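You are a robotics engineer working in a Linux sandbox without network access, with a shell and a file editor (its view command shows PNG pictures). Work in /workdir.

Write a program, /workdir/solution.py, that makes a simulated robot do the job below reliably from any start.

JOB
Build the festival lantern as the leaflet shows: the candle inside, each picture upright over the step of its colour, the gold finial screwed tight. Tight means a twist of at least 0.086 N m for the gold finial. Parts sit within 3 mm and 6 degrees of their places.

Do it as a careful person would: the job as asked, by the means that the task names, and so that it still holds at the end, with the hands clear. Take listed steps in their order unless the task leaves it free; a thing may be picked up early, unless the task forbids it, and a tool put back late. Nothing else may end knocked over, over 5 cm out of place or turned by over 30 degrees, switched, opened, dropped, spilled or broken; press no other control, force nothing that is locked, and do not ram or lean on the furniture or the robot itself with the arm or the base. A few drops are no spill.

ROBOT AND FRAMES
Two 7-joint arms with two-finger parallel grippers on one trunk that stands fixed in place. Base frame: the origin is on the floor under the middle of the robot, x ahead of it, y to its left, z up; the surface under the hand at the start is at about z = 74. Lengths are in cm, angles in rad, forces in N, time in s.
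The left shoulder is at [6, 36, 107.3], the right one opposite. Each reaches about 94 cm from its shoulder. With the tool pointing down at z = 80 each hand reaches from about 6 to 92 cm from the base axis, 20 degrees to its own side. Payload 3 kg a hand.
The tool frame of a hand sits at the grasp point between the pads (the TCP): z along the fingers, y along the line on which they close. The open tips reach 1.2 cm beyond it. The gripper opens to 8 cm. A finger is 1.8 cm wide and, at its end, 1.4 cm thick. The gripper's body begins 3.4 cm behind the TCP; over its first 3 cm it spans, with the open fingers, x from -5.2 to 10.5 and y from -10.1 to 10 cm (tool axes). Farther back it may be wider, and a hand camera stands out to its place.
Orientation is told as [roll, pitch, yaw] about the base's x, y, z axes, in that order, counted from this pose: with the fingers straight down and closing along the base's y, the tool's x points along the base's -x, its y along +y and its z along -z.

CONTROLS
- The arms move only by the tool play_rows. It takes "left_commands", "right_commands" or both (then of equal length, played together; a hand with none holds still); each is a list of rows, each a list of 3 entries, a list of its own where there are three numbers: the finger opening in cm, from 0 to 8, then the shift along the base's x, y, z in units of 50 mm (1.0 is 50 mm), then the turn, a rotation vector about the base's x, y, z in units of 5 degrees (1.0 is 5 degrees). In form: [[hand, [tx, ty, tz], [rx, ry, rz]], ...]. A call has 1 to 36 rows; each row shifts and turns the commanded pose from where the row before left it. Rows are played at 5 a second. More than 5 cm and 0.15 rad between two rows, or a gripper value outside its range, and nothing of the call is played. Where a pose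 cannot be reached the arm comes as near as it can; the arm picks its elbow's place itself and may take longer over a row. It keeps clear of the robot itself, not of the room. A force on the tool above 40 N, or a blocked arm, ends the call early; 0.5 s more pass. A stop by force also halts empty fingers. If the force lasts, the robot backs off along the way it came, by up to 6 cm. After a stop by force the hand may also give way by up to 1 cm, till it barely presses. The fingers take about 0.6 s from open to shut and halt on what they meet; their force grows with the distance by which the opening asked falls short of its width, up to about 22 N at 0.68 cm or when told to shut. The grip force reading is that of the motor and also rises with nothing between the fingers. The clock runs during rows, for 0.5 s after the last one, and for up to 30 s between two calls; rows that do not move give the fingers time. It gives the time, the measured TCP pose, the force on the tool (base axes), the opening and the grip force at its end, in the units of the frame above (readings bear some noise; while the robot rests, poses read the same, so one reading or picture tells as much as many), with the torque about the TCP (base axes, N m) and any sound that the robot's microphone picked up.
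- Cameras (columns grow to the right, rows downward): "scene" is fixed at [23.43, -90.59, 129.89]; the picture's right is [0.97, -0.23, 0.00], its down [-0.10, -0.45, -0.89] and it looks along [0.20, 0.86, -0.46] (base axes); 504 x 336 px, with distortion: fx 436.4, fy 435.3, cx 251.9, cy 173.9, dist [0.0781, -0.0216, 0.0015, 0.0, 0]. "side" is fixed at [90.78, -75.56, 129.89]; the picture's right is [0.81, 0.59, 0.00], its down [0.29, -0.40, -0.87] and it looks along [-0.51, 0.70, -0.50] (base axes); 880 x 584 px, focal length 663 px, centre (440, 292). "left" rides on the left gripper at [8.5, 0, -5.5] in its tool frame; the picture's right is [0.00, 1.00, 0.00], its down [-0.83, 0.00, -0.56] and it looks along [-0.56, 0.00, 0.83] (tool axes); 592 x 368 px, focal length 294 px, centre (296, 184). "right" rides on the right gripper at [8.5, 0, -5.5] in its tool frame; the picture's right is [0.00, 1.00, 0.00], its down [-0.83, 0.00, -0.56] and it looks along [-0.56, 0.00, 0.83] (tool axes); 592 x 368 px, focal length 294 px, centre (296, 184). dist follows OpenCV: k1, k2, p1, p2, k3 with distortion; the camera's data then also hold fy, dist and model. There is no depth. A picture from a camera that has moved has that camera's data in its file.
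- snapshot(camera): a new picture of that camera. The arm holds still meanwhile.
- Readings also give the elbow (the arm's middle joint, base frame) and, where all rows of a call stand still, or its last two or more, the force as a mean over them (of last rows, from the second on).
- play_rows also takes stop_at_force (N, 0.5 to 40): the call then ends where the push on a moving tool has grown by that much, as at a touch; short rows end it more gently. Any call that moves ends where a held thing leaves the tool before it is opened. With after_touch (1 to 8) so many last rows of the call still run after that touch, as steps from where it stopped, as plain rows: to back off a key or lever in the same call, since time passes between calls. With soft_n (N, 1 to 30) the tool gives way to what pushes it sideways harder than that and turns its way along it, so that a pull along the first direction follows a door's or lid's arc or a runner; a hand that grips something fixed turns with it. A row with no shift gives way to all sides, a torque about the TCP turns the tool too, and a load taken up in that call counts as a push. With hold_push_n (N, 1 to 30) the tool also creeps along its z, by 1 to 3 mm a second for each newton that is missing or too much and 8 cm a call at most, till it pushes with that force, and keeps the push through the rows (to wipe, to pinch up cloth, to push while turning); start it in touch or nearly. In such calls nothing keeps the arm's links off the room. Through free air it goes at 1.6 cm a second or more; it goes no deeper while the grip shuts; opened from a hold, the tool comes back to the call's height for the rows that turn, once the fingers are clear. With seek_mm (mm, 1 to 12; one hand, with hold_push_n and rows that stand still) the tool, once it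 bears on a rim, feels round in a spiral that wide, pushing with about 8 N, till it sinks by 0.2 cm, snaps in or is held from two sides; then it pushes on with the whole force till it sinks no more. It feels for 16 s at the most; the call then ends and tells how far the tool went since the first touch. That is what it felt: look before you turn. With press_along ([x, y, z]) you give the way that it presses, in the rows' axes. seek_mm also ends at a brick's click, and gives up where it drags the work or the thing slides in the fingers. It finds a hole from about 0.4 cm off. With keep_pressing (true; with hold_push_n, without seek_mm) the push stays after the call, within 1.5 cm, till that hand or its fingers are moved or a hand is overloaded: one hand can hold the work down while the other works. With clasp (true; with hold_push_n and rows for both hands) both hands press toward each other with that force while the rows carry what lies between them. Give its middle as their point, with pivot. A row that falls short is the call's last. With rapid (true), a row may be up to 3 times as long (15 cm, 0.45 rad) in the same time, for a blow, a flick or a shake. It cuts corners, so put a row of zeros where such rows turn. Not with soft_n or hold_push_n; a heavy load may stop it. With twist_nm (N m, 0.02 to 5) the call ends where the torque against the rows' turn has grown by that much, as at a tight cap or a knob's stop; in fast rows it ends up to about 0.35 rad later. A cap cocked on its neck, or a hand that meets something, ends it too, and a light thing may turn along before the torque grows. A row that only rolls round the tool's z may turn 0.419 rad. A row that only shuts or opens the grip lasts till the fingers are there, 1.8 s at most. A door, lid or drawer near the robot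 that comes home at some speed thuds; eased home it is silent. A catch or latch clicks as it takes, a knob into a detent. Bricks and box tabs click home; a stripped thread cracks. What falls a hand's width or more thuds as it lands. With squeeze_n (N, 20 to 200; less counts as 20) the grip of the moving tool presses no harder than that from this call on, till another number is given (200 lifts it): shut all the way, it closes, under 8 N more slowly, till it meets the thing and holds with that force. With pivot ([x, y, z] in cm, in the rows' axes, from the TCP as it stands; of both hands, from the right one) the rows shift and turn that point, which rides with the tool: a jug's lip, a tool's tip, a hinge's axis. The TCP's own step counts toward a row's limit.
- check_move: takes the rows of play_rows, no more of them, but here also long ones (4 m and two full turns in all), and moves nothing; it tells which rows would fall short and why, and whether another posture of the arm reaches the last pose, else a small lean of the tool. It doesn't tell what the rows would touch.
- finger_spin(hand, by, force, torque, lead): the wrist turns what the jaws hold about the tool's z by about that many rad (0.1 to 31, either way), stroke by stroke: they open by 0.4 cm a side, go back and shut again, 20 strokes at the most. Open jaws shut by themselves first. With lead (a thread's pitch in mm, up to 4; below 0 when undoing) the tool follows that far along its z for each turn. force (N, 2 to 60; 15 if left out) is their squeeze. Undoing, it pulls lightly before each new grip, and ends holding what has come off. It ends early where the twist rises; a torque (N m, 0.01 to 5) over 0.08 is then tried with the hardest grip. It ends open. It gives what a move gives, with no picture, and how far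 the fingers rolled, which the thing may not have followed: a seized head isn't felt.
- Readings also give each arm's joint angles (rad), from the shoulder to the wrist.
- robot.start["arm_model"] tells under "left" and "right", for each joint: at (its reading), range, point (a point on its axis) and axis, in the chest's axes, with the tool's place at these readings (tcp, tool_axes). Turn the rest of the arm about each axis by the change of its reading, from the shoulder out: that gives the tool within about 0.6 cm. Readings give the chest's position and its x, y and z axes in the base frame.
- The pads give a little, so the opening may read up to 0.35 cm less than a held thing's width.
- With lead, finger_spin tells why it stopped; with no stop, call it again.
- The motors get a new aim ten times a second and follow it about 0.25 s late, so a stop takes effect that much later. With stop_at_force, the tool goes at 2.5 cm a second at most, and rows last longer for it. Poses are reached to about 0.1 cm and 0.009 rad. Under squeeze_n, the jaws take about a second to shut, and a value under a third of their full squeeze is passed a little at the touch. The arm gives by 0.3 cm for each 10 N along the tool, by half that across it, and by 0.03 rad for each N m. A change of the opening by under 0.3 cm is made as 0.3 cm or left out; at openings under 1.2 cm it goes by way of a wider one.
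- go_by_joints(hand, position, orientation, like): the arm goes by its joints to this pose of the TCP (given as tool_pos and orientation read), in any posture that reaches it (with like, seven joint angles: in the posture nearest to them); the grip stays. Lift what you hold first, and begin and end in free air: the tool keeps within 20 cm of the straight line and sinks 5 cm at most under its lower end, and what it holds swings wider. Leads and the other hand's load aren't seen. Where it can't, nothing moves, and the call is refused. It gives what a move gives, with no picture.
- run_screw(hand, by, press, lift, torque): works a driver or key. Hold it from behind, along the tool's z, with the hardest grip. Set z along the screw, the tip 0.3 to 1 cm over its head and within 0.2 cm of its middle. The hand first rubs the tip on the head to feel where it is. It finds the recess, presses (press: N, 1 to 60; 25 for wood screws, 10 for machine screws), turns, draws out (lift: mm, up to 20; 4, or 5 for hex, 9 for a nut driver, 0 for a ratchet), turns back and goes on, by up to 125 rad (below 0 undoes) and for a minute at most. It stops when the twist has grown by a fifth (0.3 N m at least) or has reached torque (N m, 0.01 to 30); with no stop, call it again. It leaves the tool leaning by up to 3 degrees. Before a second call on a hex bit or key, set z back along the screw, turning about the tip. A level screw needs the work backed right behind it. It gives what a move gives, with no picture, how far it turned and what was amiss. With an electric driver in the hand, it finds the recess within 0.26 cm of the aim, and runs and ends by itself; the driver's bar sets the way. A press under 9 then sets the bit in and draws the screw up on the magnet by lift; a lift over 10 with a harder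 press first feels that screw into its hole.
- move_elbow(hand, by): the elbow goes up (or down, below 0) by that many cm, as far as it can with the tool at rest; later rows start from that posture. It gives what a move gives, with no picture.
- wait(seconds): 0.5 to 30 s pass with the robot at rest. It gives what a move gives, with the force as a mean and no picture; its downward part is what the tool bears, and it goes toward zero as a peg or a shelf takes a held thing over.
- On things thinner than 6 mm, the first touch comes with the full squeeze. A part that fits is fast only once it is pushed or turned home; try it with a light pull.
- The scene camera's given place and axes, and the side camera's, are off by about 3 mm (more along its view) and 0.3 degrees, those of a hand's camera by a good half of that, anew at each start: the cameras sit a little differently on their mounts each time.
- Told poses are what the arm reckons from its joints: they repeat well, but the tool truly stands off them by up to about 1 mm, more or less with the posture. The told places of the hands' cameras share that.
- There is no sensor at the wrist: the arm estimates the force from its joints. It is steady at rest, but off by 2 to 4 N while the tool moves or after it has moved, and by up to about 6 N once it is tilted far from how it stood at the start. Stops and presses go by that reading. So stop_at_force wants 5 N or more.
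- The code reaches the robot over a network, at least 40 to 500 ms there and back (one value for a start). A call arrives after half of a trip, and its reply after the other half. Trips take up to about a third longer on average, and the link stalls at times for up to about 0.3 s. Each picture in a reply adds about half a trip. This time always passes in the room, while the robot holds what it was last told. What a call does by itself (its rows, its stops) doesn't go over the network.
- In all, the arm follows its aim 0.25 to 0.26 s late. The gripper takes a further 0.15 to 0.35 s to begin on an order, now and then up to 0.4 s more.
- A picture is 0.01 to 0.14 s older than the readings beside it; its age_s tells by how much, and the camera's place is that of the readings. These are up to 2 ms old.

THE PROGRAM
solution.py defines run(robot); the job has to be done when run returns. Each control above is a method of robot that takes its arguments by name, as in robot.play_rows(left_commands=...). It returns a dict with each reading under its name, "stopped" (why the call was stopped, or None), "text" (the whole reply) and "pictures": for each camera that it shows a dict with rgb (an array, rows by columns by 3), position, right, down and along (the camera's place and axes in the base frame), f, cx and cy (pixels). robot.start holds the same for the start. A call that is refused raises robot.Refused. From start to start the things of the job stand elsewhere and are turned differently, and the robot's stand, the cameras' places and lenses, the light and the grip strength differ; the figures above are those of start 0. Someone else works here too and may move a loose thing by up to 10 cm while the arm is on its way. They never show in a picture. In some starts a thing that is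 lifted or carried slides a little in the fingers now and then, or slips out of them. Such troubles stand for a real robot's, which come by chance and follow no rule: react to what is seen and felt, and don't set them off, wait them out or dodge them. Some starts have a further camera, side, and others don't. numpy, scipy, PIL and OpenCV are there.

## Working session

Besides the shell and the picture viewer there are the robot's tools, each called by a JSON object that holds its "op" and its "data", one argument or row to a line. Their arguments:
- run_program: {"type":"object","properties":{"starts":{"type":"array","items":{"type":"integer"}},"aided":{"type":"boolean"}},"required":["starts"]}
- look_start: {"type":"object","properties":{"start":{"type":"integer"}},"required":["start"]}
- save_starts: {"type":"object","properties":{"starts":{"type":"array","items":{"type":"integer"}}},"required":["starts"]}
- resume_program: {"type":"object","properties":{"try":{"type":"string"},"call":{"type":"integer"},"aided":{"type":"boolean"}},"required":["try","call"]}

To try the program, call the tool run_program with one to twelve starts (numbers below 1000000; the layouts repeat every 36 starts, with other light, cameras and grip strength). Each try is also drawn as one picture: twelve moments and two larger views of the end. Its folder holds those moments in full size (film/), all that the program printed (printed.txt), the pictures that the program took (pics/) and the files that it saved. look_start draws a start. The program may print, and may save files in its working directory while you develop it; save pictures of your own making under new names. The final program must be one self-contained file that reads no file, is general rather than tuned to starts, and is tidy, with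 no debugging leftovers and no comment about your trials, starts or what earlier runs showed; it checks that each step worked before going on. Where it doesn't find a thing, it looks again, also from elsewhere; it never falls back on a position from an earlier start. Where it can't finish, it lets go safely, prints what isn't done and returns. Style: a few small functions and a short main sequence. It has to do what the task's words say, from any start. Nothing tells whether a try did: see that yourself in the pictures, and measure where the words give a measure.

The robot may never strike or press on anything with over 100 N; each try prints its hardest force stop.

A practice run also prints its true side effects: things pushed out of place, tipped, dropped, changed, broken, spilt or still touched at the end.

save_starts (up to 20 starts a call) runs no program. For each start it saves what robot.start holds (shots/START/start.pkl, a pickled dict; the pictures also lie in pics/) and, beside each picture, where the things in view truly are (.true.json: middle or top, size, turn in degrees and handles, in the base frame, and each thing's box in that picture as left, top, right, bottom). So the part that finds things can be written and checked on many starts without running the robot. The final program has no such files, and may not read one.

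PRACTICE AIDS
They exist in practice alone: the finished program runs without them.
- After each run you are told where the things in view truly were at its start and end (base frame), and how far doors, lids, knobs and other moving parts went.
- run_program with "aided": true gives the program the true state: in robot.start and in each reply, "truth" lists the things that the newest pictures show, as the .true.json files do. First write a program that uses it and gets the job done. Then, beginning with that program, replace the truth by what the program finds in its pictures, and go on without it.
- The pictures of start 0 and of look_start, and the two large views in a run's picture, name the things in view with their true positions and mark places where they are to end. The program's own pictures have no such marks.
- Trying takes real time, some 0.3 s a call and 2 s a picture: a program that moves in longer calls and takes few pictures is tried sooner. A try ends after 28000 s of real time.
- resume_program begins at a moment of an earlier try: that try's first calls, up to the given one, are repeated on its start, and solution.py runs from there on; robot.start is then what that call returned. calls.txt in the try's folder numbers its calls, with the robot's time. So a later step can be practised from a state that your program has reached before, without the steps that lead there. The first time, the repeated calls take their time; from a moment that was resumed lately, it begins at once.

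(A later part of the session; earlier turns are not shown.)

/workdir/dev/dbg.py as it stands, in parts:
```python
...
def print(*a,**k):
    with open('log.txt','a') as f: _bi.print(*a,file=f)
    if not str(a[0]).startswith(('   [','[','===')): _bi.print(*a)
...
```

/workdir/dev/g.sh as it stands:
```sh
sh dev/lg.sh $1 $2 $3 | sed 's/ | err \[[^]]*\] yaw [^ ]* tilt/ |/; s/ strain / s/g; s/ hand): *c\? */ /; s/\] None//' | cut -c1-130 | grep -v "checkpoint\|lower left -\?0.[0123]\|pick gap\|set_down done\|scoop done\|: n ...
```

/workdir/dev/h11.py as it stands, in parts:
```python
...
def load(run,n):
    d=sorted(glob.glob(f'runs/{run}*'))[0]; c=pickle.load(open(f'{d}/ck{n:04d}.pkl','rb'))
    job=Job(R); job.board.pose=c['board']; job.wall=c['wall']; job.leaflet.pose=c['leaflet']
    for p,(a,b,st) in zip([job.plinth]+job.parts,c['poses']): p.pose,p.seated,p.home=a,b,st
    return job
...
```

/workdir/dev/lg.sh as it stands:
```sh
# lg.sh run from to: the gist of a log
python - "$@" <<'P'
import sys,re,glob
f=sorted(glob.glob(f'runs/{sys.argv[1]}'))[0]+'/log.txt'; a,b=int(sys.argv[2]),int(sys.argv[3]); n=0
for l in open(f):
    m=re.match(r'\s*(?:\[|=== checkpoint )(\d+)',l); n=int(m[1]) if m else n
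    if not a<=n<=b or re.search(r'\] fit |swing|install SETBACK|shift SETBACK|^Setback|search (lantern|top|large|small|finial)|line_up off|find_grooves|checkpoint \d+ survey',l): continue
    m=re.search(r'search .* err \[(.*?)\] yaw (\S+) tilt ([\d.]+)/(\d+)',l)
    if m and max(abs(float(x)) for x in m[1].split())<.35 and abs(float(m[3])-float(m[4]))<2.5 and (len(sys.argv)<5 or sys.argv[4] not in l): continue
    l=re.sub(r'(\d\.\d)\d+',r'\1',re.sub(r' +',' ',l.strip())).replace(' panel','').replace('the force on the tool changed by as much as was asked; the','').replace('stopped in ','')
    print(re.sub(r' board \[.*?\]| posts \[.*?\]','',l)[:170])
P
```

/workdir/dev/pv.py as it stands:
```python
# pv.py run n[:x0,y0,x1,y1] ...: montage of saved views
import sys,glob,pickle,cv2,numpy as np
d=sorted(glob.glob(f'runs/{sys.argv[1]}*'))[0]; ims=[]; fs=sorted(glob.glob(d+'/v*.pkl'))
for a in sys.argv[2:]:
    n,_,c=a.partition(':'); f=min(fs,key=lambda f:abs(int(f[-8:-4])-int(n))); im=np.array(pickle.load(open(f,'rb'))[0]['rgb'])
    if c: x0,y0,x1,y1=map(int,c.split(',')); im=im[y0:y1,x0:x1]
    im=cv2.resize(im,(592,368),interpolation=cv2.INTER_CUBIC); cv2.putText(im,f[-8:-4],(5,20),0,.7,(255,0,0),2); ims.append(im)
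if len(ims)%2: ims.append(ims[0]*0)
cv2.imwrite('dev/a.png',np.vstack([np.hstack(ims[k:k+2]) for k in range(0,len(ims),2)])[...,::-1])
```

{"op": "run_program", "data": {
  "starts": [74,76,77,78,79,81,82,83,84,86,87,88]
}}

```text
start 74: the program ran to its end; ended at 868 s after 425 calls; force stops 0; side effects: none; picture: runs/071_start74/film.png
truly, at the start (base frame, cm): lantern plinth middle [64.8, -4.6, 76.4], turned 107.0 degrees; battery candle middle [46.9, 0.1, 77.8], turned -51.0 degrees; lantern post middle [52.6, 31.9, 81.4], turned -89.0 degrees; lantern post middle [52.7, 25.9, 81.4], turned -89.0 degrees; lantern post middle [52.8, 19.9, 81.4], turned -89.0 degrees; lantern post middle [52.9, 13.9, 81.4], turned -89.0 degrees; yellow picture panel middle [52.3, -16.6, 80.4], turned 1.0 degrees; blue picture panel middle [52.4, -22.2, 80.4], turned 1.0 degrees; orange picture panel middle [52.5, -27.8, 80.4], turned 1.0 degrees; purple picture panel middle [52.5, -33.4, 80.4], turned 1.0 degrees; top frame middle [66.8, 15.5, 79.3], turned -179.0 degrees; large roof middle [72.8, -30.7, 76.7], turned -108.0 degrees; small roof middle [73.1, 37.6, 76.5], turned 33.0 degrees; gold finial middle [43.9, -28.7, 76.2], turned 138.0 degrees; green craft board middle [62.1, -0.4, 75.3], turned -89.0 degrees
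truly, at the end (base frame, cm): lantern plinth middle [64.8, -4.6, 76.4], turned 107.0 degrees; battery candle middle [64.9, -4.6, 79.3], turned -55.0 degrees; lantern post middle [68.2, 1.7, 82.8], turned -73.0 degrees; lantern post middle [58.6, -1.3, 82.8], turned -74.0 degrees; lantern post middle [71.1, -7.9, 82.8], turned -73.0 degrees; lantern post middle [61.5, -10.9, 82.8], turned -73.0 degrees; yellow picture panel middle [69.7, -3.2, 82.8], turned 107.0 degrees; blue picture panel middle [63.3, 0.2, 82.8], turned 17.0 degrees; orange picture panel middle [60.0, -6.0, 82.8], turned 107.0 degrees; purple picture panel middle [66.3, -9.4, 82.8], turned 16.0 degrees; top frame middle [64.9, -4.6, 92.4], turned -163.0 degrees; large roof middle [64.9, -4.6, 91.1], turned -73.0 degrees; small roof middle [64.8, -4.6, 94.0], turned 17.0 degrees; gold finial middle [64.9, -4.6, 97.0], turned -118.0 degrees
Setback: the small roof left the fingers.
The lantern is built and the finial is tight.
cpu 112

start 76: the program ran to its end; ended at 872 s after 408 calls; force stops 0; side effects: none; picture: runs/071_start76/film.png
truly, at the start (base frame, cm): lantern plinth middle [54.1, -6.0, 76.4], turned -90.0 degrees; battery candle middle [28.9, -2.7, 77.1], turned 39.0 degrees; lantern post middle [38.9, 26.4, 81.4], turned -90.0 degrees; lantern post middle [38.9, 20.4, 81.4], turned -90.0 degrees; lantern post middle [39.0, 14.4, 81.4], turned -90.0 degrees; lantern post middle [39.0, 8.4, 81.4], turned -90.0 degrees; yellow picture panel middle [38.2, -22.1, 80.4], turned 0.0 degrees; blue picture panel middle [38.2, -27.7, 80.4], turned 0.0 degrees; orange picture panel middle [38.3, -33.3, 80.4], turned 0.0 degrees; purple picture panel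 middle [38.3, -38.9, 80.4], turned 0.0 degrees; top frame middle [57.4, 14.4, 79.3], turned -84.0 degrees; large roof middle [55.9, -29.9, 76.7], turned 145.0 degrees; small roof middle [57.9, 29.0, 76.6], turned -14.0 degrees; gold finial middle [31.5, -15.2, 76.8], turned 144.0 degrees; lantern leaflet middle [84.2, 17.3, 87.3], turned -110.0 degrees; green craft board middle [48.1, -6.0, 75.3], turned -90.0 degrees
truly, at the end (base frame, cm): lantern plinth middle [54.1, -6.0, 76.4], turned -90.0 degrees; battery candle middle [54.1, -6.0, 79.3], turned -83.0 degrees; lantern post middle [59.1, -1.0, 82.8], turned -90.0 degrees; lantern post middle [49.1, -1.0, 82.8], turned -92.0 degrees; lantern post middle [59.1, -11.0, 82.8], turned -92.0 degrees; lantern post middle [49.1, -11.0, 82.8], turned -91.0 degrees; yellow picture panel middle [49.1, -5.9, 82.8], turned 89.0 degrees; blue picture panel middle [54.0, -11.0, 82.8], turned -1.0 degrees; orange picture panel middle [59.1, -6.1, 82.8], turned 89.0 degrees; purple picture panel middle [54.0, -1.0, 82.8], turned 0.0 degrees; top frame middle [54.1, -6.0, 92.4], turned -90.0 degrees; large roof middle [54.1, -5.9, 91.1], turned 180.0 degrees; small roof middle [54.1, -5.9, 94.0], turned -91.0 degrees; gold finial middle [54.1, -6.0, 97.0], turned 130.0 degrees
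Setback: a post is out of its place.
The lantern is built and the finial is tight.
cpu 99

start 77: the program ran to its end; ended at 917 s after 424 calls; force stops 0; side effects: none; picture: runs/071_start77/film.png
truly, at the start (base frame, cm): lantern plinth middle [62.5, -4.7, 76.4], turned 93.0 degrees; battery candle middle [42.9, -23.6, 77.1], turned -12.0 degrees; lantern post middle [54.2, 30.8, 81.4], turned -91.0 degrees; lantern post middle [54.1, 24.8, 81.4], turned -91.0 degrees; lantern post middle [54.0, 18.8, 81.4], turned -91.0 degrees; lantern post middle [53.9, 12.8, 81.4], turned -91.0 degrees; yellow picture panel middle [52.3, -17.7, 80.4], turned -1.0 degrees; blue picture panel middle [52.2, -23.3, 80.4], turned -1.0 degrees; orange picture panel middle [52.1, -28.9, 80.4], turned -1.0 degrees; purple picture panel middle [52.0, -34.5, 80.4], turned -1.0 degrees; top frame middle [69.0, 13.4, 79.3], turned -1.0 degrees; large roof middle [74.0, -26.0, 76.7], turned 13.0 degrees; small roof middle [71.1, 36.5, 76.4], turned 158.0 degrees; gold finial middle [46.9, 3.0, 76.8], turned 61.0 degrees; green craft board middle [62.6, -1.8, 75.3], turned -91.0 degrees
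truly, at the end (base frame, cm): lantern plinth middle [62.5, -4.7, 76.4], turned 93.0 degrees; battery candle middle [62.5, -4.8, 79.5], turned 51.0 degrees; lantern post middle [67.2, 0.5, 82.8], turned -86.0 degrees; lantern post middle [57.2, 0.0, 82.8], turned -87.0 degrees; lantern post middle [67.8, -9.5, 82.8], turned -87.0 degrees; lantern post middle [57.7, -9.9, 82.8], turned -87.0 degrees; yellow picture panel middle [67.5, -4.4, 82.8], turned 94.0 degrees; blue picture panel middle [62.3, 0.3, 82.8], turned 4.0 degrees; orange picture panel middle [57.5, -4.9, 82.8], turned 93.0 degrees; purple picture panel middle [62.9, -9.7, 82.8], turned 3.0 degrees; top frame middle [62.5, -4.7, 92.4], turned 3.0 degrees; large roof middle [62.5, -4.7, 91.1], turned 93.0 degrees; small roof middle [62.5, -4.7, 94.0], turned 93.0 degrees; gold finial middle [62.5, -4.7, 97.0], turned -4.0 degrees
Setback: a post is out of its place.
The lantern is built and the finial is tight.
cpu 107

start 78: the program ran to its end; ended at 1210 s after 1047 calls; force stops 0; side effects: none; picture: runs/071_start78/film.png
truly, at the start (base frame, cm): lantern plinth middle [48.6, 2.0, 76.4], turned 105.0 degrees; battery candle middle [32.5, 1.3, 77.8], turned 178.0 degrees; lantern post middle [33.5, 36.3, 81.4], turned -90.0 degrees; lantern post middle [33.5, 30.3, 81.4], turned -90.0 degrees; lantern post middle [33.5, 24.3, 81.4], turned -90.0 degrees; lantern post middle [33.5, 18.3, 81.4], turned -90.0 degrees; yellow picture panel middle [32.5, -12.2, 80.4], turned 0.0 degrees; blue picture panel middle [32.5, -17.8, 80.4], turned 0.0 degrees; orange picture panel middle [32.5, -23.4, 80.4], turned 0.0 degrees; purple picture panel middle [32.5, -29.0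, 80.4], turned 0.0 degrees; top frame middle [51.0, 21.6, 79.3], turned -90.0 degrees; large roof middle [49.9, -23.3, 76.7], turned -71.0 degrees; small roof middle [46.1, 41.4, 76.5], turned 48.0 degrees; gold finial middle [22.1, 0.5, 75.0], turned -114.0 degrees; lantern leaflet middle [75.3, 27.5, 87.3], turned -85.0 degrees; green craft board middle [42.5, 3.8, 75.3], turned -90.0 degrees
truly, at the end (base frame, cm): lantern plinth middle [48.6, 2.0, 76.4], turned 104.0 degrees; battery candle middle [48.6, 2.0, 79.3], turned 177.0 degrees; lantern post middle [52.2, 8.1, 82.8], turned -166.0 degrees; lantern post middle [42.5, 5.6, 82.8], turned -166.0 degrees; lantern post middle [54.6, -1.6, 82.8], turned -165.0 degrees; lantern post middle [45.0, -4.1, 82.8], turned -76.0 degrees; yellow picture panel middle [53.4, 3.3, 82.8], turned 105.0 degrees; blue picture panel middle [47.2, 6.8, 82.8], turned 15.0 degrees; orange picture panel middle [43.8, 0.7, 82.8], turned 105.0 degrees; purple picture panel middle [49.8, -2.8, 82.8], turned 15.0 degrees; top frame middle [48.5, 2.0, 92.4], turned -76.0 degrees; large roof middle [48.6, 1.9, 91.1], turned 14.0 degrees; small roof middle [48.6, 2.0, 94.0], turned 15.0 degrees; gold finial middle [51.6, -27.5, 76.8], turned -159.0 degrees; yellow t-shirt middle [61.6, -46.2, 75.2], its own corners (two of the hem, then the upper outer ends) [[49.1, -39.1, 74.2], [50.4, -38.8, 75.2], [59.2, -47.2, 75.6], [59.7, -48.8, 74.5]], the middle of its top edge [51.8, -53.3, 74.9], 25% lying open; green craft board middle [42.5, 3.8, 75.3], turned -90.0 degrees
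Setback: the fingers do not get round the top frame.
Setback: the left arm was stopped on its way.
Setback: no hand can take the finial.
Setback: no hand can take the finial.
Setback: no hand can take the finial.
Setback: no hand can take the finial.
Setback: no hand can take the finial.
Setback: no hand can take the finial.
Setback: no hand can take the finial.
Setback: no hand can take the finial.
Setback: no hand can take the finial.
Setback: no hand can take the finial.
Not done: these parts are not in their places: finial.
Not done: the finial is not tight.
cpu 338

start 79: the program ran to its end; ended at 804 s after 371 calls; force stops 0; side effects: none; picture: runs/071_start79/film.png
truly, at the start (base frame, cm): lantern plinth middle [51.9, 3.6, 76.4], turned -89.0 degrees; battery candle middle [30.3, 15.0, 77.8], turned 27.0 degrees; lantern post middle [36.3, 35.8, 81.4], turned -89.0 degrees; lantern post middle [36.4, 29.8, 81.4], turned -89.0 degrees; lantern post middle [36.5, 23.8, 81.4], turned -89.0 degrees; lantern post middle [36.7, 17.8, 81.4], turned -89.0 degrees; yellow picture panel middle [36.2, -12.7, 80.4], turned 1.0 degrees; blue picture panel middle [36.3, -18.3, 80.4], turned 1.0 degrees; orange picture panel middle [36.4, -23.9, 80.4], turned 1.0 degrees; purple picture panel middle [36.5, -29.5, 80.4], turned 1.0 degrees; top frame middle [54.1, 21.4, 79.3], turned -89.0 degrees; large roof middle [58.7, -20.0, 76.7], turned -76.0 degrees; small roof middle [48.5, 39.9, 76.6], turned -74.0 degrees; gold finial middle [30.9, 2.1, 76.8], turned -39.0 degrees; lantern leaflet middle [80.3, 30.3, 87.3], turned -99.0 degrees; green craft board middle [45.9, 3.5, 75.3], turned -89.0 degrees
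truly, at the end (base frame, cm): lantern plinth middle [51.9, 3.6, 76.4], turned -89.0 degrees; battery candle middle [51.9, 3.6, 79.3], turned 44.0 degrees; lantern post middle [56.8, 8.7, 82.8], turned -88.0 degrees; lantern post middle [46.9, 8.5, 82.8], turned 180.0 degrees; lantern post middle [57.0, -1.3, 82.8], turned -90.0 degrees; lantern post middle [47.0, -1.5, 82.8], turned -89.0 degrees; yellow picture panel middle [46.9, 3.6, 82.8], turned 91.0 degrees; blue picture panel middle [52.0, -1.4, 82.8], turned 1.0 degrees; orange picture panel middle [57.0, 3.7, 82.8], turned 91.0 degrees; top frame middle [51.9, 3.6, 92.4], turned -89.0 degrees; large roof middle [51.9, 3.6, 91.1], turned -89.0 degrees; small roof middle [51.9, 3.6, 94.0], turned -89.0 degrees; gold finial middle [51.9, 3.6, 97.0], turned -52.0 degrees
The lantern is built and the finial is tight.
cpu 85

start 81: the program ran to its end; ended at 807 s after 374 calls; force stops 0; side effects: none; picture: runs/071_start81/film.png
truly, at the start (base frame, cm): lantern plinth middle [57.1, 0.4, 76.4], turned -89.0 degrees; battery candle middle [37.8, 1.9, 77.8], turned -175.0 degrees; lantern post middle [41.7, 32.7, 81.4], turned -89.0 degrees; lantern post middle [41.7, 26.7, 81.4], turned -89.0 degrees; lantern post middle [41.8, 20.7, 81.4], turned -89.0 degrees; lantern post middle [41.9, 14.7, 81.4], turned -89.0 degrees; yellow picture panel middle [41.2, -15.8, 80.4], turned 1.0 degrees; blue picture panel middle [41.3, -21.4, 80.4], turned 1.0 degrees; orange picture panel middle [41.4, -27.0, 80.4], turned 1.0 degrees; purple picture panel middle [41.5, -32.6, 80.4], turned 1.0 degrees; top frame middle [57.4, 19.9, 79.3], turned -178.0 degrees; large roof middle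 [58.3, -24.9, 76.7], turned 93.0 degrees; small roof middle [50.9, 36.5, 76.6], turned 167.0 degrees; gold finial middle [37.2, -8.4, 76.8], turned 39.0 degrees; green craft board middle [51.1, 0.3, 75.3], turned -89.0 degrees; lantern leaflet middle [90.5, 14.4, 87.3], turned -93.0 degrees
truly, at the end (base frame, cm): lantern plinth middle [57.0, 0.4, 76.4], turned -89.0 degrees; battery candle middle [57.1, 0.4, 79.3], turned -116.0 degrees; lantern post middle [62.0, 5.4, 82.8], turned -91.0 degrees; lantern post middle [52.0, 5.4, 82.8], turned -90.0 degrees; lantern post middle [62.1, -4.6, 82.8], turned -90.0 degrees; lantern post middle [52.1, -4.6, 82.8], turned -91.0 degrees; yellow picture panel middle [52.1, 0.4, 82.8], turned 90.0 degrees; blue picture panel middle [57.0, -4.6, 82.8], turned 0.0 degrees; orange picture panel middle [62.0, 0.3, 82.8], turned 90.0 degrees; purple picture panel middle [57.0, 5.4, 82.8], turned 0.0 degrees; top frame middle [57.0, 0.4, 92.4], turned 180.0 degrees; large roof middle [57.1, 0.4, 91.1], turned 89.0 degrees; small roof middle [57.1, 0.4, 94.0], turned 89.0 degrees; gold finial middle [57.0, 0.4, 97.0], turned 23.0 degrees
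The lantern is built and the finial is tight.
cpu 78

start 82: the program ran to its end; ended at 767 s after 378 calls; force stops 0; side effects: none; picture: runs/071_start82/film.png
truly, at the start (base frame, cm): lantern plinth middle [53.8, 2.2, 76.4], turned -90.0 degrees; battery candle middle [33.2, -7.9, 77.8], turned -79.0 degrees; lantern post middle [38.8, 34.8, 81.4], turned -90.0 degrees; lantern post middle [38.8, 28.8, 81.4], turned -90.0 degrees; lantern post middle [38.8, 22.8, 81.4], turned -90.0 degrees; lantern post middle [38.8, 16.8, 81.4], turned -90.0 degrees; yellow picture panel middle [37.7, -13.7, 80.4], turned 0.0 degrees; blue picture panel middle [37.7, -19.3, 80.4], turned 0.0 degrees; orange picture panel middle [37.7, -24.9, 80.4], turned 0.0 degrees; purple picture panel middle [37.7, -30.5, 80.4], turned 0.0 degrees; top frame middle [56.3, 20.0, 79.3], turned -90.0 degrees; large roof middle [58.7, -20.4, 76.7], turned -114.0 degrees; small roof middle [52.3, 40.5, 76.4], turned 113.0 degrees; gold finial middle [28.5, 14.7, 75.6], turned -179.0 degrees; green craft board middle [47.8, 2.3, 75.3], turned -90.0 degrees; lantern leaflet middle [84.6, 27.6, 87.3], turned -94.0 degrees
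truly, at the end (base frame, cm): lantern plinth middle [53.8, 2.3, 76.4], turned -90.0 degrees; battery candle middle [53.8, 2.2, 79.3], turned -83.0 degrees; lantern post middle [48.8, 7.3, 82.8], turned -89.0 degrees; lantern post middle [58.8, 7.2, 82.8], turned -90.0 degrees; lantern post middle [48.7, -2.7, 82.8], turned -89.0 degrees; lantern post middle [58.8, -2.8, 82.8], turned -89.0 degrees; yellow picture panel middle [48.8, 2.3, 82.8], turned 89.0 degrees; blue picture panel middle [53.8, -2.8, 82.8], turned 0.0 degrees; orange picture panel middle [58.8, 2.2, 82.8], turned 90.0 degrees; purple picture panel middle [53.7, 7.3, 82.8], turned 0.0 degrees; top frame middle [53.8, 2.2, 92.4], turned -90.0 degrees; large roof middle [53.8, 2.1, 91.1], turned -90.0 degrees; small roof middle [53.8, 2.2, 94.0], turned 89.0 degrees; gold finial middle [53.8, 2.2, 97.0], turned 85.0 degrees
The lantern is built and the finial is tight.
cpu 82

start 83: the program ran to its end; ended at 1357 s after 546 calls; force stops 0; side effects: none; picture: runs/071_start83/film.png
truly, at the start (base frame, cm): lantern plinth middle [54.3, 2.6, 76.4], turned 87.0 degrees; battery candle middle [31.5, -1.9, 77.8], turned 98.0 degrees; lantern post middle [38.7, 42.1, 81.4], turned -91.0 degrees; lantern post middle [38.7, 36.1, 81.4], turned -91.0 degrees; lantern post middle [38.6, 30.1, 81.4], turned -91.0 degrees; lantern post middle [38.5, 24.1, 81.4], turned -91.0 degrees; yellow picture panel middle [37.3, -6.3, 80.4], turned -1.0 degrees; blue picture panel middle [37.2, -11.9, 80.4], turned -1.0 degrees; orange picture panel middle [37.2, -17.5, 80.4], turned -1.0 degrees; purple picture panel middle [37.1, -23.1, 80.4], turned -1.0 degrees; top frame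 middle [53.3, 24.0, 79.3], turned -80.0 degrees; large roof middle [58.6, -18.9, 76.7], turned 2.0 degrees; small roof middle [58.9, 44.5, 76.6], turned -101.0 degrees; gold finial middle [28.9, 21.8, 76.2], turned 143.0 degrees; green craft board middle [47.4, 9.6, 75.3], turned -91.0 degrees; lantern leaflet middle [81.7, 25.4, 87.3], turned -76.0 degrees
truly, at the end (base frame, cm): lantern plinth middle [54.2, 2.6, 76.4], turned 87.0 degrees; lantern post middle [49.0, -2.1, 82.8], turned -92.0 degrees; lantern post middle [59.5, 7.4, 82.8], turned -94.0 degrees; lantern post middle [49.5, 7.8, 82.8], turned -95.0 degrees; lantern post middle [59.0, -2.7, 82.8], turned -94.0 degrees; yellow picture panel middle [59.2, 2.2, 82.8], turned 87.0 degrees; blue picture panel middle [54.4, 7.6, 82.8], turned 177.0 degrees; orange picture panel middle [49.2, 2.8, 82.8], turned 87.0 degrees; purple picture panel middle [53.9, -2.4, 82.8], turned -3.0 degrees; top frame middle [54.2, 2.6, 92.4], turned -93.0 degrees; large roof middle [54.3, 2.6, 91.1], turned -3.0 degrees; small roof middle [54.3, 2.6, 94.0], turned 177.0 degrees; gold finial middle [54.2, 2.6, 97.0], turned 42.0 degrees
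Setback: the post left the fingers.
Setback: the post is not where it was.
Setback: the post is not where it was.
Setback: the post is not where it was.
Setback: the post is not where it was.
Setback: the post is not where it was.
Setback: the post is not where it was.
Setback: the post is not where it was.
The lantern is built and the finial is tight.
cpu 345

start 84: the program ran to its end; ended at 802 s after 394 calls; force stops 0; side effects: none; picture: runs/071_start84/film.png
truly, at the start (base frame, cm): lantern plinth middle [49.6, -4.2, 76.4], turned -18.0 degrees; battery candle middle [28.0, 18.7, 77.1], turned 52.0 degrees; lantern post middle [38.5, 26.3, 81.4], turned -90.0 degrees; lantern post middle [38.5, 20.3, 81.4], turned -90.0 degrees; lantern post middle [38.5, 14.3, 81.4], turned -90.0 degrees; lantern post middle [38.5, 8.3, 81.4], turned -90.0 degrees; yellow picture panel middle [37.5, -22.2, 80.4], turned 0.0 degrees; blue picture panel middle [37.5, -27.8, 80.4], turned 0.0 degrees; orange picture panel middle [37.5, -33.4, 80.4], turned 0.0 degrees; purple picture panel middle [37.5, -39.0, 80.4], turned 0.0 degrees; top frame middle [47.6, 18.4, 79.3], turned 90.0 degrees; large roof middle [56.4, -35.6, 76.7], turned -44.0 degrees; small roof middle [52.7, 32.7, 76.3], turned -87.0 degrees; gold finial middle [30.7, -12.4, 76.8], turned 42.0 degrees; lantern leaflet middle [84.7, 20.4, 87.3], turned -78.0 degrees; green craft board middle [47.5, -6.2, 75.3], turned -90.0 degrees
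truly, at the end (base frame, cm): lantern plinth middle [49.6, -4.2, 76.4], turned -19.0 degrees; battery candle middle [49.6, -4.2, 79.3], turned 2.0 degrees; lantern post middle [46.5, 2.2, 82.8], turned -108.0 degrees; lantern post middle [56.0, -1.0, 82.8], turned -109.0 degrees; lantern post middle [43.3, -7.3, 82.8], turned -109.0 degrees; lantern post middle [52.8, -10.6, 82.8], turned -108.0 degrees; yellow picture panel middle [47.9, -8.9, 82.8], turned 161.0 degrees; blue picture panel middle [54.4, -5.8, 82.8], turned 71.0 degrees; orange picture panel middle [51.3, 0.6, 82.8], turned 162.0 degrees; purple picture panel middle [44.9, -2.5, 82.8], turned 71.0 degrees; top frame middle [49.7, -4.2, 92.4], turned 71.0 degrees; large roof middle [49.6, -4.2, 91.1], turned -19.0 degrees; small roof middle [49.6, -4.2, 94.0], turned -109.0 degrees; gold finial middle [49.7, -4.2, 97.0], turned 45.0 degrees
The lantern is built and the finial is tight.
cpu 82

start 86: the program ran to its end; ended at 879 s after 358 calls; force stops 0; side effects: none; picture: runs/071_start86/film.png
truly, at the start (base frame, cm): lantern plinth middle [53.7, -15.6, 76.4], turned -178.0 degrees; battery candle middle [28.4, 7.8, 76.7], turned -11.0 degrees; lantern post middle [38.5, 26.3, 81.4], turned -90.0 degrees; lantern post middle [38.5, 20.3, 81.4], turned -90.0 degrees; lantern post middle [38.5, 14.3, 81.4], turned -90.0 degrees; lantern post middle [38.5, 8.3, 81.4], turned -90.0 degrees; yellow picture panel middle [37.5, -22.2, 80.4], turned 0.0 degrees; blue picture panel middle [37.5, -27.8, 80.4], turned 0.0 degrees; orange picture panel middle [37.5, -33.4, 80.4], turned 0.0 degrees; purple picture panel middle [37.5, -39.0, 80.4], turned 0.0 degrees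; top frame middle [56.0, 11.6, 79.3], turned -90.0 degrees; large roof middle [57.0, -35.9, 76.7], turned -41.0 degrees; small roof middle [53.5, 26.3, 76.6], turned 149.0 degrees; gold finial middle [34.9, -7.1, 76.8], turned -147.0 degrees; green craft board middle [47.5, -6.2, 75.3], turned -90.0 degrees; yellow t-shirt middle [66.6, -56.1, 75.2], its own corners (two of the hem, then the upper outer ends) [[54.1, -49.0, 74.2], [55.4, -48.7, 75.2], [64.2, -57.2, 75.6], [64.7, -58.8, 74.5]], the middle of its top edge [56.9, -63.3, 74.9], 25% lying open
truly, at the end (base frame, cm): lantern plinth middle [53.7, -15.6, 76.4], turned -178.0 degrees; battery candle middle [53.7, -15.6, 79.3], turned 21.0 degrees; lantern post middle [58.6, -10.4, 82.8], turned -89.0 degrees; lantern post middle [48.6, -10.7, 82.8], turned -89.0 degrees; lantern post middle [58.8, -20.4, 82.8], turned -89.0 degrees; lantern post middle [48.8, -20.7, 82.8], turned -88.0 degrees; yellow picture panel middle [53.5, -10.6, 82.8], turned 1.0 degrees; blue picture panel middle [48.7, -15.7, 82.8], turned 91.0 degrees; orange picture panel middle [53.7, -20.6, 82.8], turned 1.0 degrees; purple picture panel middle [58.7, -15.5, 82.8], turned 91.0 degrees; top frame middle [53.7, -15.6, 92.4], turned -89.0 degrees; large roof middle [53.6, -15.5, 91.1], turned 1.0 degrees; small roof middle [53.7, -15.5, 94.0], turned 92.0 degrees; gold finial middle [53.7, -15.6, 97.0], turned -164.0 degrees
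The lantern is built and the finial is tight.
cpu 68

start 87: the program ran to its end; ended at 928 s after 421 calls; force stops 0; side effects: none; picture: runs/071_start87/film.png
truly, at the start (base frame, cm): lantern plinth middle [43.9, -9.3, 76.4], turned 15.0 degrees; battery candle middle [28.2, 2.7, 77.8], turned -90.0 degrees; lantern post middle [33.5, 26.3, 81.4], turned -90.0 degrees; lantern post middle [33.5, 20.3, 81.4], turned -90.0 degrees; lantern post middle [33.5, 14.3, 81.4], turned -90.0 degrees; lantern post middle [33.5, 8.3, 81.4], turned -90.0 degrees; yellow picture panel middle [32.5, -22.2, 80.4], turned 0.0 degrees; blue picture panel middle [32.5, -27.8, 80.4], turned 0.0 degrees; orange picture panel middle [32.5, -33.4, 80.4], turned 0.0 degrees; purple picture panel middle [32.5, -39.0, 80.4], turned 0.0 degrees; top frame middle [51.0, 11.6, 79.3], turned -90.0 degrees; large roof middle [47.8, -31.8, 76.7], turned 75.0 degrees; small roof middle [54.8, 25.3, 76.6], turned -90.0 degrees; gold finial middle [28.1, -12.6, 76.8], turned -135.0 degrees; lantern leaflet middle [73.7, 8.0, 87.3], turned -86.0 degrees; green craft board middle [42.5, -6.2, 75.3], turned -90.0 degrees
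truly, at the end (base frame, cm): lantern plinth middle [43.9, -9.3, 76.4], turned 15.0 degrees; battery candle middle [43.9, -9.3, 79.3], turned -103.0 degrees; lantern post middle [47.5, -3.1, 82.8], turned -164.0 degrees; lantern post middle [37.8, -5.8, 82.8], turned -76.0 degrees; lantern post middle [50.1, -12.8, 82.8], turned -75.0 degrees; lantern post middle [40.4, -15.4, 82.8], turned -76.0 degrees; yellow picture panel middle [45.2, -14.1, 82.8], turned 14.0 degrees; blue picture panel middle [48.8, -8.0, 82.8], turned 104.0 degrees; orange picture panel middle [42.7, -4.4, 82.8], turned 14.0 degrees; purple picture panel middle [39.1, -10.5, 82.8], turned 105.0 degrees; top frame middle [43.9, -9.3, 92.4], turned -76.0 degrees; large roof middle [43.9, -9.3, 91.1], turned 104.0 degrees; small roof middle [43.9, -9.2, 94.0], turned -76.0 degrees; gold finial middle [43.9, -9.3, 97.0], turned 130.0 degrees
Setback: the top frame left the fingers.
Setback: the large roof left the fingers.
The lantern is built and the finial is tight.
cpu 124

start 88: the program ran to its end; ended at 745 s after 380 calls; force stops 0; side effects: none; picture: runs/071_start88/film.png
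truly, at the start (base frame, cm): lantern plinth middle [56.6, 0.2, 76.4], turned 2.0 degrees; battery candle middle [43.2, -1.7, 77.8], turned 39.0 degrees; lantern post middle [44.1, 30.7, 81.4], turned -90.0 degrees; lantern post middle [44.1, 24.7, 81.4], turned -90.0 degrees; lantern post middle [44.1, 18.7, 81.4], turned -90.0 degrees; lantern post middle [44.1, 12.7, 81.4], turned -90.0 degrees; yellow picture panel middle [43.2, -17.8, 80.4], turned 0.0 degrees; blue picture panel middle [43.2, -23.4, 80.4], turned 0.0 degrees; orange picture panel middle [43.2, -29.0, 80.4], turned 0.0 degrees; purple picture panel middle [43.2, -34.6, 80.4], turned 0.0 degrees; top frame middle [61.6, 16.0, 79.3], turned -90.0 degrees; large roof middle [64.2, -30.6, 76.7], turned -74.0 degrees; small roof middle [52.9, 36.3, 76.4], turned -132.0 degrees; gold finial middle [34.7, -13.0, 76.2], turned 118.0 degrees; green craft board middle [53.1, -1.8, 75.3], turned -90.0 degrees; yellow t-shirt middle [71.6, -51.1, 75.2], its own corners (two of the hem, then the upper outer ends) [[59.1, -44.0, 74.2], [60.4, -43.7, 75.2], [69.2, -52.2, 75.6], [69.7, -53.8, 74.5]], the middle of its top edge [61.9, -58.3, 74.9], 25% lying open
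truly, at the end (base frame, cm): lantern plinth middle [56.6, 0.2, 76.4], turned 2.0 degrees; battery candle middle [56.7, 0.2, 79.3], turned 5.0 degrees; lantern post middle [61.5, 5.4, 82.8], turned -88.0 degrees; lantern post middle [51.5, 5.0, 82.8], turned -90.0 degrees; lantern post middle [61.8, -4.6, 82.8], turned -89.0 degrees; lantern post middle [51.8, -5.0, 82.8], turned -89.0 degrees; yellow picture panel middle [56.9, -4.8, 82.8], turned 1.0 degrees; blue picture panel middle [61.7, 0.3, 82.8], turned 92.0 degrees; orange picture panel middle [56.6, 5.2, 82.8], turned 1.0 degrees; purple picture panel middle [51.6, 0.1, 82.8], turned 91.0 degrees; top frame middle [56.6, 0.2, 92.4], turned -89.0 degrees; large roof middle [56.6, 0.1, 91.1], turned 1.0 degrees; small roof middle [56.6, 0.2, 94.0], turned -179.0 degrees; gold finial middle [56.6, 0.2, 97.0], turned -156.0 degrees
The lantern is built and the finial is tight.
cpu 77
```

```bash
cd /workdir; sh dev/g.sh 071_start78 230 560 | head -70
```

```text
[260] plan top frame: left take [51. 21.5 81.5] lean 0 yaw -90 s0.0 give [48.6 1.9 94.5] lean 0 yaw -75 s0.0
[284] plan top frame: left take [45.2 26.2 81.4] lean 0 yaw -88 s0.0 give [48.6 2.1 94.8] lean 0 yaw -75 s0.0
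[318] plan large roof: right take [ 49.9 -23.2 78.4] lean 0 yaw 18 s0.1 give [48.6 1.9 93.6] lean 0 yaw 105 s0.0
[350] inspect small roof at [46.1 41.3 76.6] tilt 11 slope 83
[351] plan small roof: left take [46.1 41.6 78. ] lean 11 yaw -42 s0.2 give [48.5 2. 95.9] lean 0 yaw -76 s0.0
[384] inspect finial at [22.0 0.5 75.1] tilt 112 slope 22
[386] plan finial: left take [23.2 0.6 76.1] lean 46 yaw -178 s4.4 give [52. 31. 77.2] lean 25 yaw -60 s1.2
[400] lift gap 3.3
[401] STOP row 29 (left the arm was blocked (forearm on something outside); the com [([-1.3, 0.4, -1.7], [49.7, 28.7, 87.1])
[402] set_down SETBACK the left arm was stopped on its way
[428] inspect finial at [22.0 0.5 75.2] tilt 111 slope 90
[429] plan finial: right take [23.2 0.6 76.1] lean 46 yaw 182 s4.5 give [ 52. -27.1 77.2] lean 25 yaw 60 s1.2
[441] lift gap 3.3
[443] cross right short 0.1 0.0 elbow 8.8 [ 29.9 -43.2 128.4 ] at [ 52. -27.2 79.8] lean 25 yaw 59 s1.2
[451] cross right short 3.0 0.1 elbow 2.9 [ 21.8 -37.3 135.8 ] at [ 47. -27.7 91. ] lean 15 yaw 59 s0.4
[454] cross right short 3.4 0.1 elbow 2.0 [ 22.6 -36.2 135.4] at [ 47.6 -28.1 90.3] lean 13 yaw 59 s0.3
[455] inspect finial at [ 51.6 -27.2 76.6] tilt 0 slope 90
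[456] check: right hand would fall short: row 3, 4, 5, 6, 7, 8, 9 (row 3: joint 5, 6 at its end (1 is at the shoulder); short by 6
[457] check: right hand would fall short: row 3, 4, 5, 6, 7, 8, 9, 10 (row 3: joint 5, 6 at its end (1 is at the shoulder); short 
[458] check: right hand would fall short: row 3, 4, 5, 6, 7, 8, 9, 10 (row 3: joint 5, 6 at its end (1 is at the shoulder); short 
[459] check: right hand would fall short: row 3, 4, 5, 6, 7, 8, 9, 10, 11 (row 3: joint 6, 7 at its end (1 is at the shoulder); sh
[460] check: right hand would fall short: row 3, 4, 5, 6, 7, 8, 9 (row 3: joint 5, 6 at its end (1 is at the shoulder); short by 6
[461] check: right hand would fall short: row 3, 4, 5, 6, 7, 8, 9, 10 (row 3: joint 5, 6 at its end (1 is at the shoulder); short 
[462] check: right hand would fall short: row 3, 4, 5, 6, 7, 8, 9, 10 (row 3: joint 5, 6 at its end (1 is at the shoulder); short 
[463] check: right hand would fall short: row 3, 4, 5, 6, 7, 8, 9 (row 3: joint 5, 6 at its end (1 is at the shoulder); short by 6
[464] check: right hand would fall short: row 3, 4, 5, 6, 7, 8, 9, 10 (row 3: joint 5, 6 at its end (1 is at the shoulder); short 
[465] check: right hand would fall short: row 3, 4, 5, 6, 7, 8, 9, 10 (row 3: joint 5, 6 at its end (1 is at the shoulder); short 
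[466] check: right hand would fall short: row 3, 4, 5, 6, 7, 8, 9, 10 (row 3: joint 5, 6 at its end (1 is at the shoulder); short 
[467] check: right hand would fall short: row 3, 4, 5, 6, 7, 8, 9 (row 3: joint 5, 6 at its end (1 is at the shoulder); short by 6
[468] check: right hand would fall short: row 3, 4, 5, 6, 7, 8, 9, 10, 11 (row 3: joint 5, 6 at its end (1 is at the shoulder); sh
[469] check: right hand would fall short: row 3, 4, 5, 6, 7, 8, 9, 10 (row 3: joint 5, 6 at its end (1 is at the shoulder); short 
[470] check: right hand would fall short: row 3, 4, 5, 6, 7, 8, 9, 10 (row 3: joint 6, 7 at its end (1 is at the shoulder); short 
[471] check: right hand would fall short: row 3, 4, 5, 6, 7, 8, 9, 10 (row 3: joint 6, 7 at its end (1 is at the shoulder); short 
[472] check: right hand would fall short: row 3, 4, 5, 6, 7, 8, 9, 10, 11, 12 (row 3: joint 6, 7 at its end (1 is at the shoulder)
[473] check: right hand would fall short: row 3, 4, 5, 6, 7, 8, 9 (row 3: joint 5, 6 at its end (1 is at the shoulder); short by 6
[474] check: right hand would fall short: row 3, 4, 5, 6, 7, 8, 9, 10 (row 3: joint 5, 6 at its end (1 is at the shoulder); short 
[475] check: right hand would fall short: row 3, 4, 5, 6, 7, 8, 9, 10 (row 3: joint 5, 6 at its end (1 is at the shoulder); short 
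[476] check: right hand would fall short: row 3, 4, 5, 6, 7 (row 3: joint 5, 6 at its end (1 is at the shoulder); short by 6.7 cm 
[477] check: right hand would fall short: row 3, 4, 5, 6, 7, 8 (row 3: joint 5, 6 at its end (1 is at the shoulder); short by 6.7 
[478] check: right hand would fall short: row 3, 4, 5, 6, 7, 8 (row 3: joint 5, 6 at its end (1 is at the shoulder); short by 2.6 
[479] check: right hand would fall short: row 3, 4, 5, 6, 7, 8, 9 (row 3: joint 5, 6 at its end (1 is at the shoulder); short by 2
[480] check: right hand would fall short: row 3, 4, 5, 6, 7, 8 (row 3: joint 5, 6 at its end (1 is at the shoulder); short by 6.7 
[481] check: right hand would fall short: row 3, 4, 5, 6, 7 (row 3: joint 5, 6 at its end (1 is at the shoulder); short by 6.7 cm 
[482] check: right hand would fall short: row 3, 4, 5, 6, 7 (row 3: joint 5, 6 at its end (1 is at the shoulder); short by 6.7 cm 
[483] check: right hand would fall short: row 3, 4, 5, 6, 7, 8, 9 (row 3: joint 5, 6 at its end (1 is at the shoulder); short by 2
[484] check: right hand would fall short: row 3, 4, 5, 6, 7, 8 (row 3: joint 5, 6 at its end (1 is at the shoulder); short by 2.6 
[485] check: right hand would fall short: row 3, 4, 5, 6, 7, 8 (row 3: joint 5, 6 at its end (1 is at the shoulder); short by 6.7 
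[486] check: right hand would fall short: row 3, 4, 5, 6, 7, 8, 9 (row 3: joint 5, 6 at its end (1 is at the shoulder); short by 2
[487] check: right hand would fall short: row 3, 4, 5, 6, 7, 8, 9, 10 (row 3: joint 5, 6 at its end (1 is at the shoulder); short 
[488] check: right hand would fall short: row 3, 4, 5, 6, 7, 8 (row 3: joint 5, 6 at its end (1 is at the shoulder); short by 2.5 
[489] check: right hand would fall short: row 3, 4, 5, 6, 7, 8, 9 (row 3: joint 5, 6 at its end (1 is at the shoulder); short by 2
[490] check: right hand would fall short: row 3, 4, 5, 6, 7, 8, 9, 10 (row 3: joint 5, 6 at its end (1 is at the shoulder); short 
[491] check: right hand would fall short: row 3, 4, 5, 6, 7, 8, 9 (row 3: joint 5, 6 at its end (1 is at the shoulder); short by 2
[492] check: right hand would fall short: row 3, 4, 5, 6, 7, 8 (row 3: joint 5, 6 at its end (1 is at the shoulder); short by 2.5 
[493] check: right hand would fall short: row 3, 4, 5, 6, 7, 8, 9 (row 3: joint 5, 6 at its end (1 is at the shoulder); short by 2
[494] check: right hand would fall short: row 3, 4, 5, 6, 7, 8, 9 (row 3: joint 6, 7 at its end (1 is at the shoulder); short by 2
[495] check: right hand would fall short: row 3, 4, 5, 6, 7, 8, 9, 10 (row 3: joint 6, 7 at its end (1 is at the shoulder); short 
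[495] make_room False
[497] cross right short 31.2 1.0 elbow 1.8 [ 21.7 -36.2 135.9] at [ 47.4 -28.6 91.1] lean 13 yaw 58 s0.3
[501] cross right short 30.4 1.0 elbow 1.6 [ 21.1 -36.2 136.3] at [ 47.3 -28.9 91.8] lean 14 yaw 56 s0.4
[506] cross right short 22.2 1.2 elbow 1.6 [ 20.5 -36.2 136.6 ] at [ 47.1 -28.8 92.1] lean 14 yaw 56 s0.4
[509] cross right short 22.3 1.0 elbow 1.4 [ 20.0 -36. 136.7] at [ 47. -28.7 92.6] lean 14 yaw 56 s0.4
[512] cross right short 1.9 0.1 elbow 0.2 [ 20.2 -34.2 136.7] at [ 45. -28.1 91.1] lean 11 yaw 58 s0.2
[515] cross right short 4.3 0.0 elbow 0.1 [ 21.6 -34.3 135.9] at [ 46.1 -29. 90. ] lean 10 yaw 58 s0.2
[516] inspect finial at [ 51.6 -27.3 76.7] tilt 0 slope 90
[517] check: right hand would fall short: row 3, 4, 5, 6, 7, 8, 9 (row 3: joint 5, 6 at its end (1 is at the shoulder); short by 7
[518] check: right hand would fall short: row 3, 4, 5, 6, 7, 8, 9 (row 3: joint 5, 6, 7 at its end (1 is at the shoulder); short b
[519] check: right hand would fall short: row 3, 4, 5, 6, 7, 8, 9, 10 (row 3: joint 5, 6 at its end (1 is at the shoulder); short 
[520] check: right hand would fall short: row 3, 4, 5, 6, 7, 8, 9, 10, 11 (row 3: joint 5, 6, 7 at its end (1 is at the shoulder);
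[521] check: right hand would fall short: row 3, 4, 5, 6, 7, 8, 9 (row 3: joint 5, 6 at its end (1 is at the shoulder); short by 7
```

View /workdir/runs/071_start78/film.png

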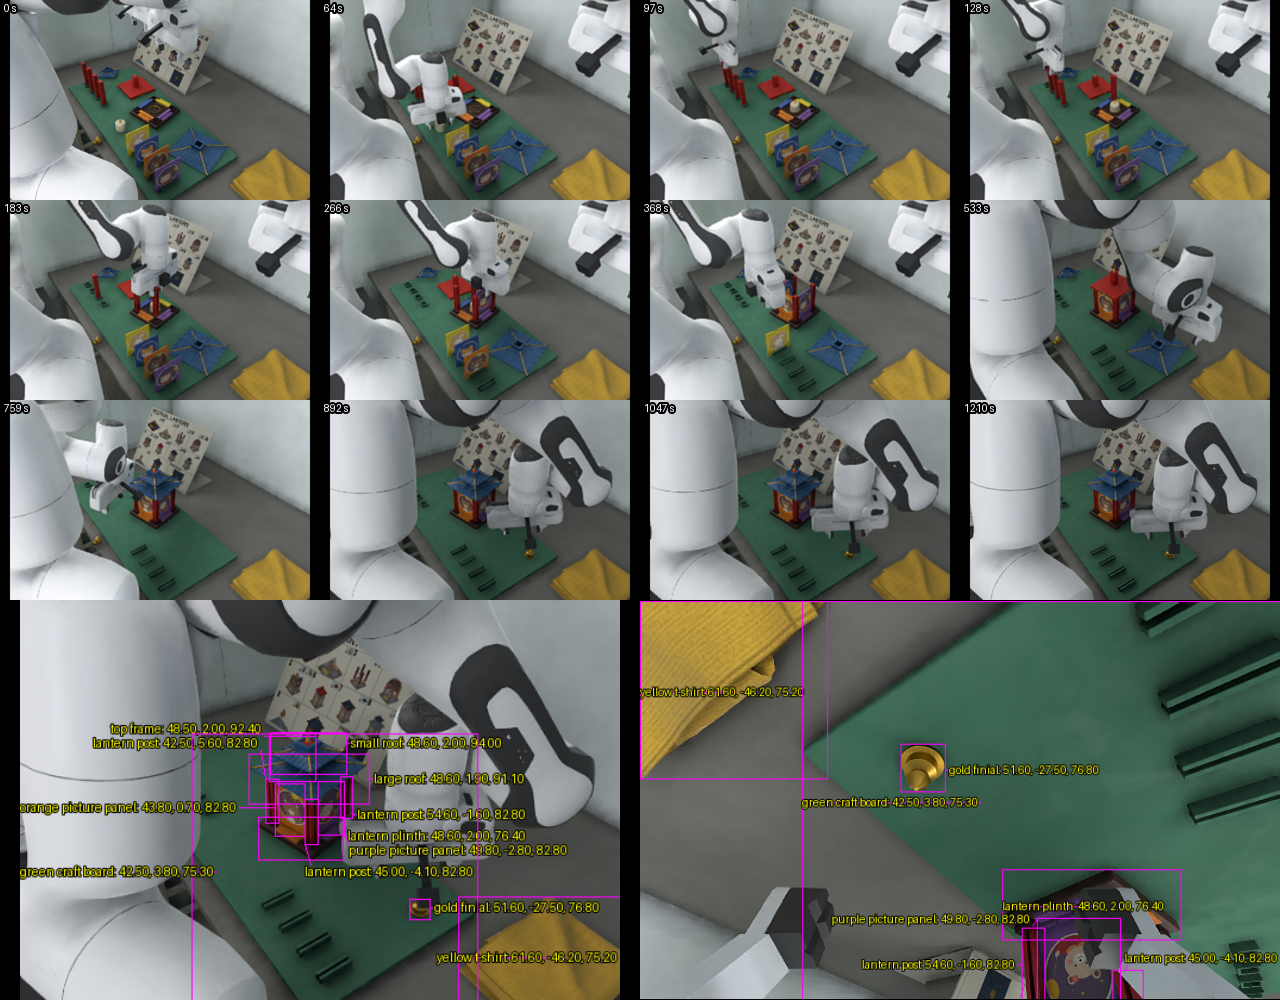

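```bash
cd /workdir && grep -n "^ *\[\(3[89][0-9]\|4[0-5][0-9]\)\]" runs/071_start78/log.txt | grep -v "fit \|search" | cut -c1-330 | head -30; ls runs/071_start78/ck* | tail -22 | tr '\n' ' '; python - <<'E'
import pickle,numpy as np
np.set_printoptions(precision=2,suppress=True)
m=pickle.load(open('shots/0/start.pkl','rb'))['arm_model']
for s in m:
    print(s); 
    for k in ('at','range','point','axis'): print(k,np.array(m[s][k]).tolist() if k=='x' else np.array(m[s][k]).T)
E
grep -h "blocked" runs/0[4-7]*/log.txt | cut -c1-200 | head -20; python dev/pv.py 071_start78 398 400 403 405
```

```text
252:[384] inspect finial at [22.038  0.591 75.179] tilt 112 slope 22 board [42.589  3.946 75.2    0.     0.    -0.   ]
253:[386] plan finial: left take [23.2  0.6 76.1] lean 46 yaw -178 strain 4.4 give [52.  31.  77.2] lean 25 yaw -60 strain 1.2
254:   [388] swing left [7.49, 19.38, 135.37] moved 0.05
259:[400] lift gap 3.3
260:[400] pick gap 3.3 force 34.3
261:   [401] STOP stopped in row 29 (left hand): the arm was blocked (forearm on something outside); the com [([-1.3, 0.4, -1.7], [49.79, 28.74, 87.12])] None
262:   [402] swing left [16.11, 33.69, 138.3] moved 0.07
263:[402] set_down SETBACK the left arm was stopped on its way
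264:[402] retrieve SETBACK the left arm was stopped on its way
265:[402] install SETBACK the left arm was stopped on its way
267:   [404] swing left [7.11, 30.88, 139.51] moved 0.02
269:[409] lower left -0.04 f [-1.  -1.6 -0.2] posts []
270:[411] set_down done
271:   [418] swing left [0.09, 35.78, 139.42] moved 0.04
276:[428] inspect finial at [22.003  0.561 75.233] tilt 111 slope 90 board [42.589  3.946 75.2    0.     0.    -0.   ]
277:[429] plan finial: right take [23.2  0.6 76.1] lean 46 yaw 182 strain 4.5 give [ 52.  -27.1  77.2] lean 25 yaw 60 strain 1.2
278:   [431] swing right [7.49, -19.4, 135.4] moved 0.04
282:[441] lift gap 3.3
283:[441] pick gap 3.3 force 33.6
284:   [443] cross right short 0.11 0.00 elbow 8.8 [ 29.9  -43.29 128.4 ] at [ 52.  -27.2  79.8] lean 25 yaw 59 strain 1.2
286:[447] lower left -0.19 f [-2.2  0.5  0.9] posts []
287:[449] set_down done
289:   [451] cross right short 3.03 0.16 elbow 2.9 [ 21.89 -37.3  135.8 ] at [ 47.  -27.7  91. ] lean 15 yaw 59 strain 0.4
290:   [454] cross right short 3.40 0.13 elbow 2.0 [ 22.6  -36.28 135.42] at [ 47.6 -28.1  90.3] lean 13 yaw 59 strain 0.3
292:[455] inspect finial at [ 51.686 -27.26   76.688] tilt 0 slope 90 board [42.589  3.946 75.2    0.     0.    -0.   ]
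293:   [456] check: right hand would fall short: row 3, 4, 5, 6, 7, 8, 9 (row 3: joint 5, 6 at its end (1 is at the shoulder); short by 6.7 cm and 0.209 rad; another post
294:   [457] check: right hand would fall short: row 3, 4, 5, 6, 7, 8, 9, 10 (row 3: joint 5, 6 at its end (1 is at the shoulder); short by 2.6 cm and 0.192 rad; another 
295:   [458] check: right hand would fall short: row 3, 4, 5, 6, 7, 8, 9, 10 (row 3: joint 5, 6 at its end (1 is at the shoulder); short by 2.5 cm and 0.209 rad; another 
296:   [459] check: right hand would fall short: row 3, 4, 5, 6, 7, 8, 9, 10, 11 (row 3: joint 6, 7 at its end (1 is at the shoulder); short by 2.3 cm and 0.332 rad; anot
runs/071_start78/ck0084.pkl runs/071_start78/ck0117.pkl runs/071_start78/ck0140.pkl runs/071_start78/ck0168.pkl runs/071_start78/ck0197.pkl runs/071_start78/ck0225.pkl runs/071_start78/ck0259.pkl runs/071_start78/ck0282.pkl runs/071_start78/ck0316.pkl runs/071_start78/ck0344.pkl runs/071_start78/ck0377.pkl runs/071_start78/ck0422.pkl runs/071_start78/ck0449.pkl runs/071_start78/ck0510.pkl runs/071_start78/ck0571.pkl runs/071_start78/ck0632.pkl runs/071_start78/ck0693.pkl runs/071_start78/ck0754.pkl runs/071_start78/ck0815.pkl runs/071_start78/ck0876.pkl runs/071_start78/ck0937.pkl runs/071_start78/ck0998.pkl left
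at [ 0.38 -0.12  0.09  2.17  0.01  1.09  0.47]
range [[-2.86 -1.73 -2.86  0.1  -2.86 -0.58 -3.65]
 [ 2.86  1.73  2.86  3.04  2.86  3.12  2.08]]
point [[ 6.    6.    2.44  9.74 43.58 43.58 51.45]
 [36.   36.   37.41 33.69 16.6  16.6  12.65]
 [ 0.    0.   31.37 32.36 22.12 22.12 11.42]]
axis [[ 0.    0.37  0.11  0.45 -0.79  0.45 -0.  ]
 [ 0.    0.93 -0.04  0.89  0.4   0.89  0.  ]
 [-1.    0.   -0.99  0.01  0.46  0.    1.  ]]
right
at [ 0.1  -0.09  0.08  2.36  0.01  0.87  0.16]
range [[-2.86 -1.73 -2.86  0.1  -2.86 -0.58 -3.65]
 [ 2.86  1.73  2.86  3.04  2.86  3.12  2.08]]
point [[  6.     6.     3.3   11.4   45.58  45.58  54.26]
 [-36.   -36.   -36.26 -34.86 -29.1  -29.1  -27.65]
 [  0.     0.    31.48  32.19  13.71  13.71   3.01]]
axis [[ 0.   -0.1  -0.09 -0.17  0.75 -0.16 -0.  ]
 [ 0.    1.   -0.01  0.99  0.13  0.99  0.  ]
 [ 1.    0.    1.   -0.01 -0.65  0.   -1.  ]]
   [284] STOP stopped in row 24 (left hand): the arm was blocked (forearm on something outside); the com [([-0.9, 1.6, -0.6], [48.33, 24.7, 116.62])] None
   [1547] STOP stopped in row 21 (left hand): the arm was blocked (forearm on something outside); the com [([-2.0, -1.2, 1.5], [34.96, 10.73, 111.17])] None
   [401] STOP stopped in row 29 (left hand): the arm was blocked (forearm on something outside); the com [([-1.3, 0.4, -1.7], [49.79, 28.74, 87.12])] None
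```

View /workdir/runs/071_start78/film/08.png

```text
The path /workdir/runs/071_start78/film/08.png does not exist. Please provide a valid path.
```

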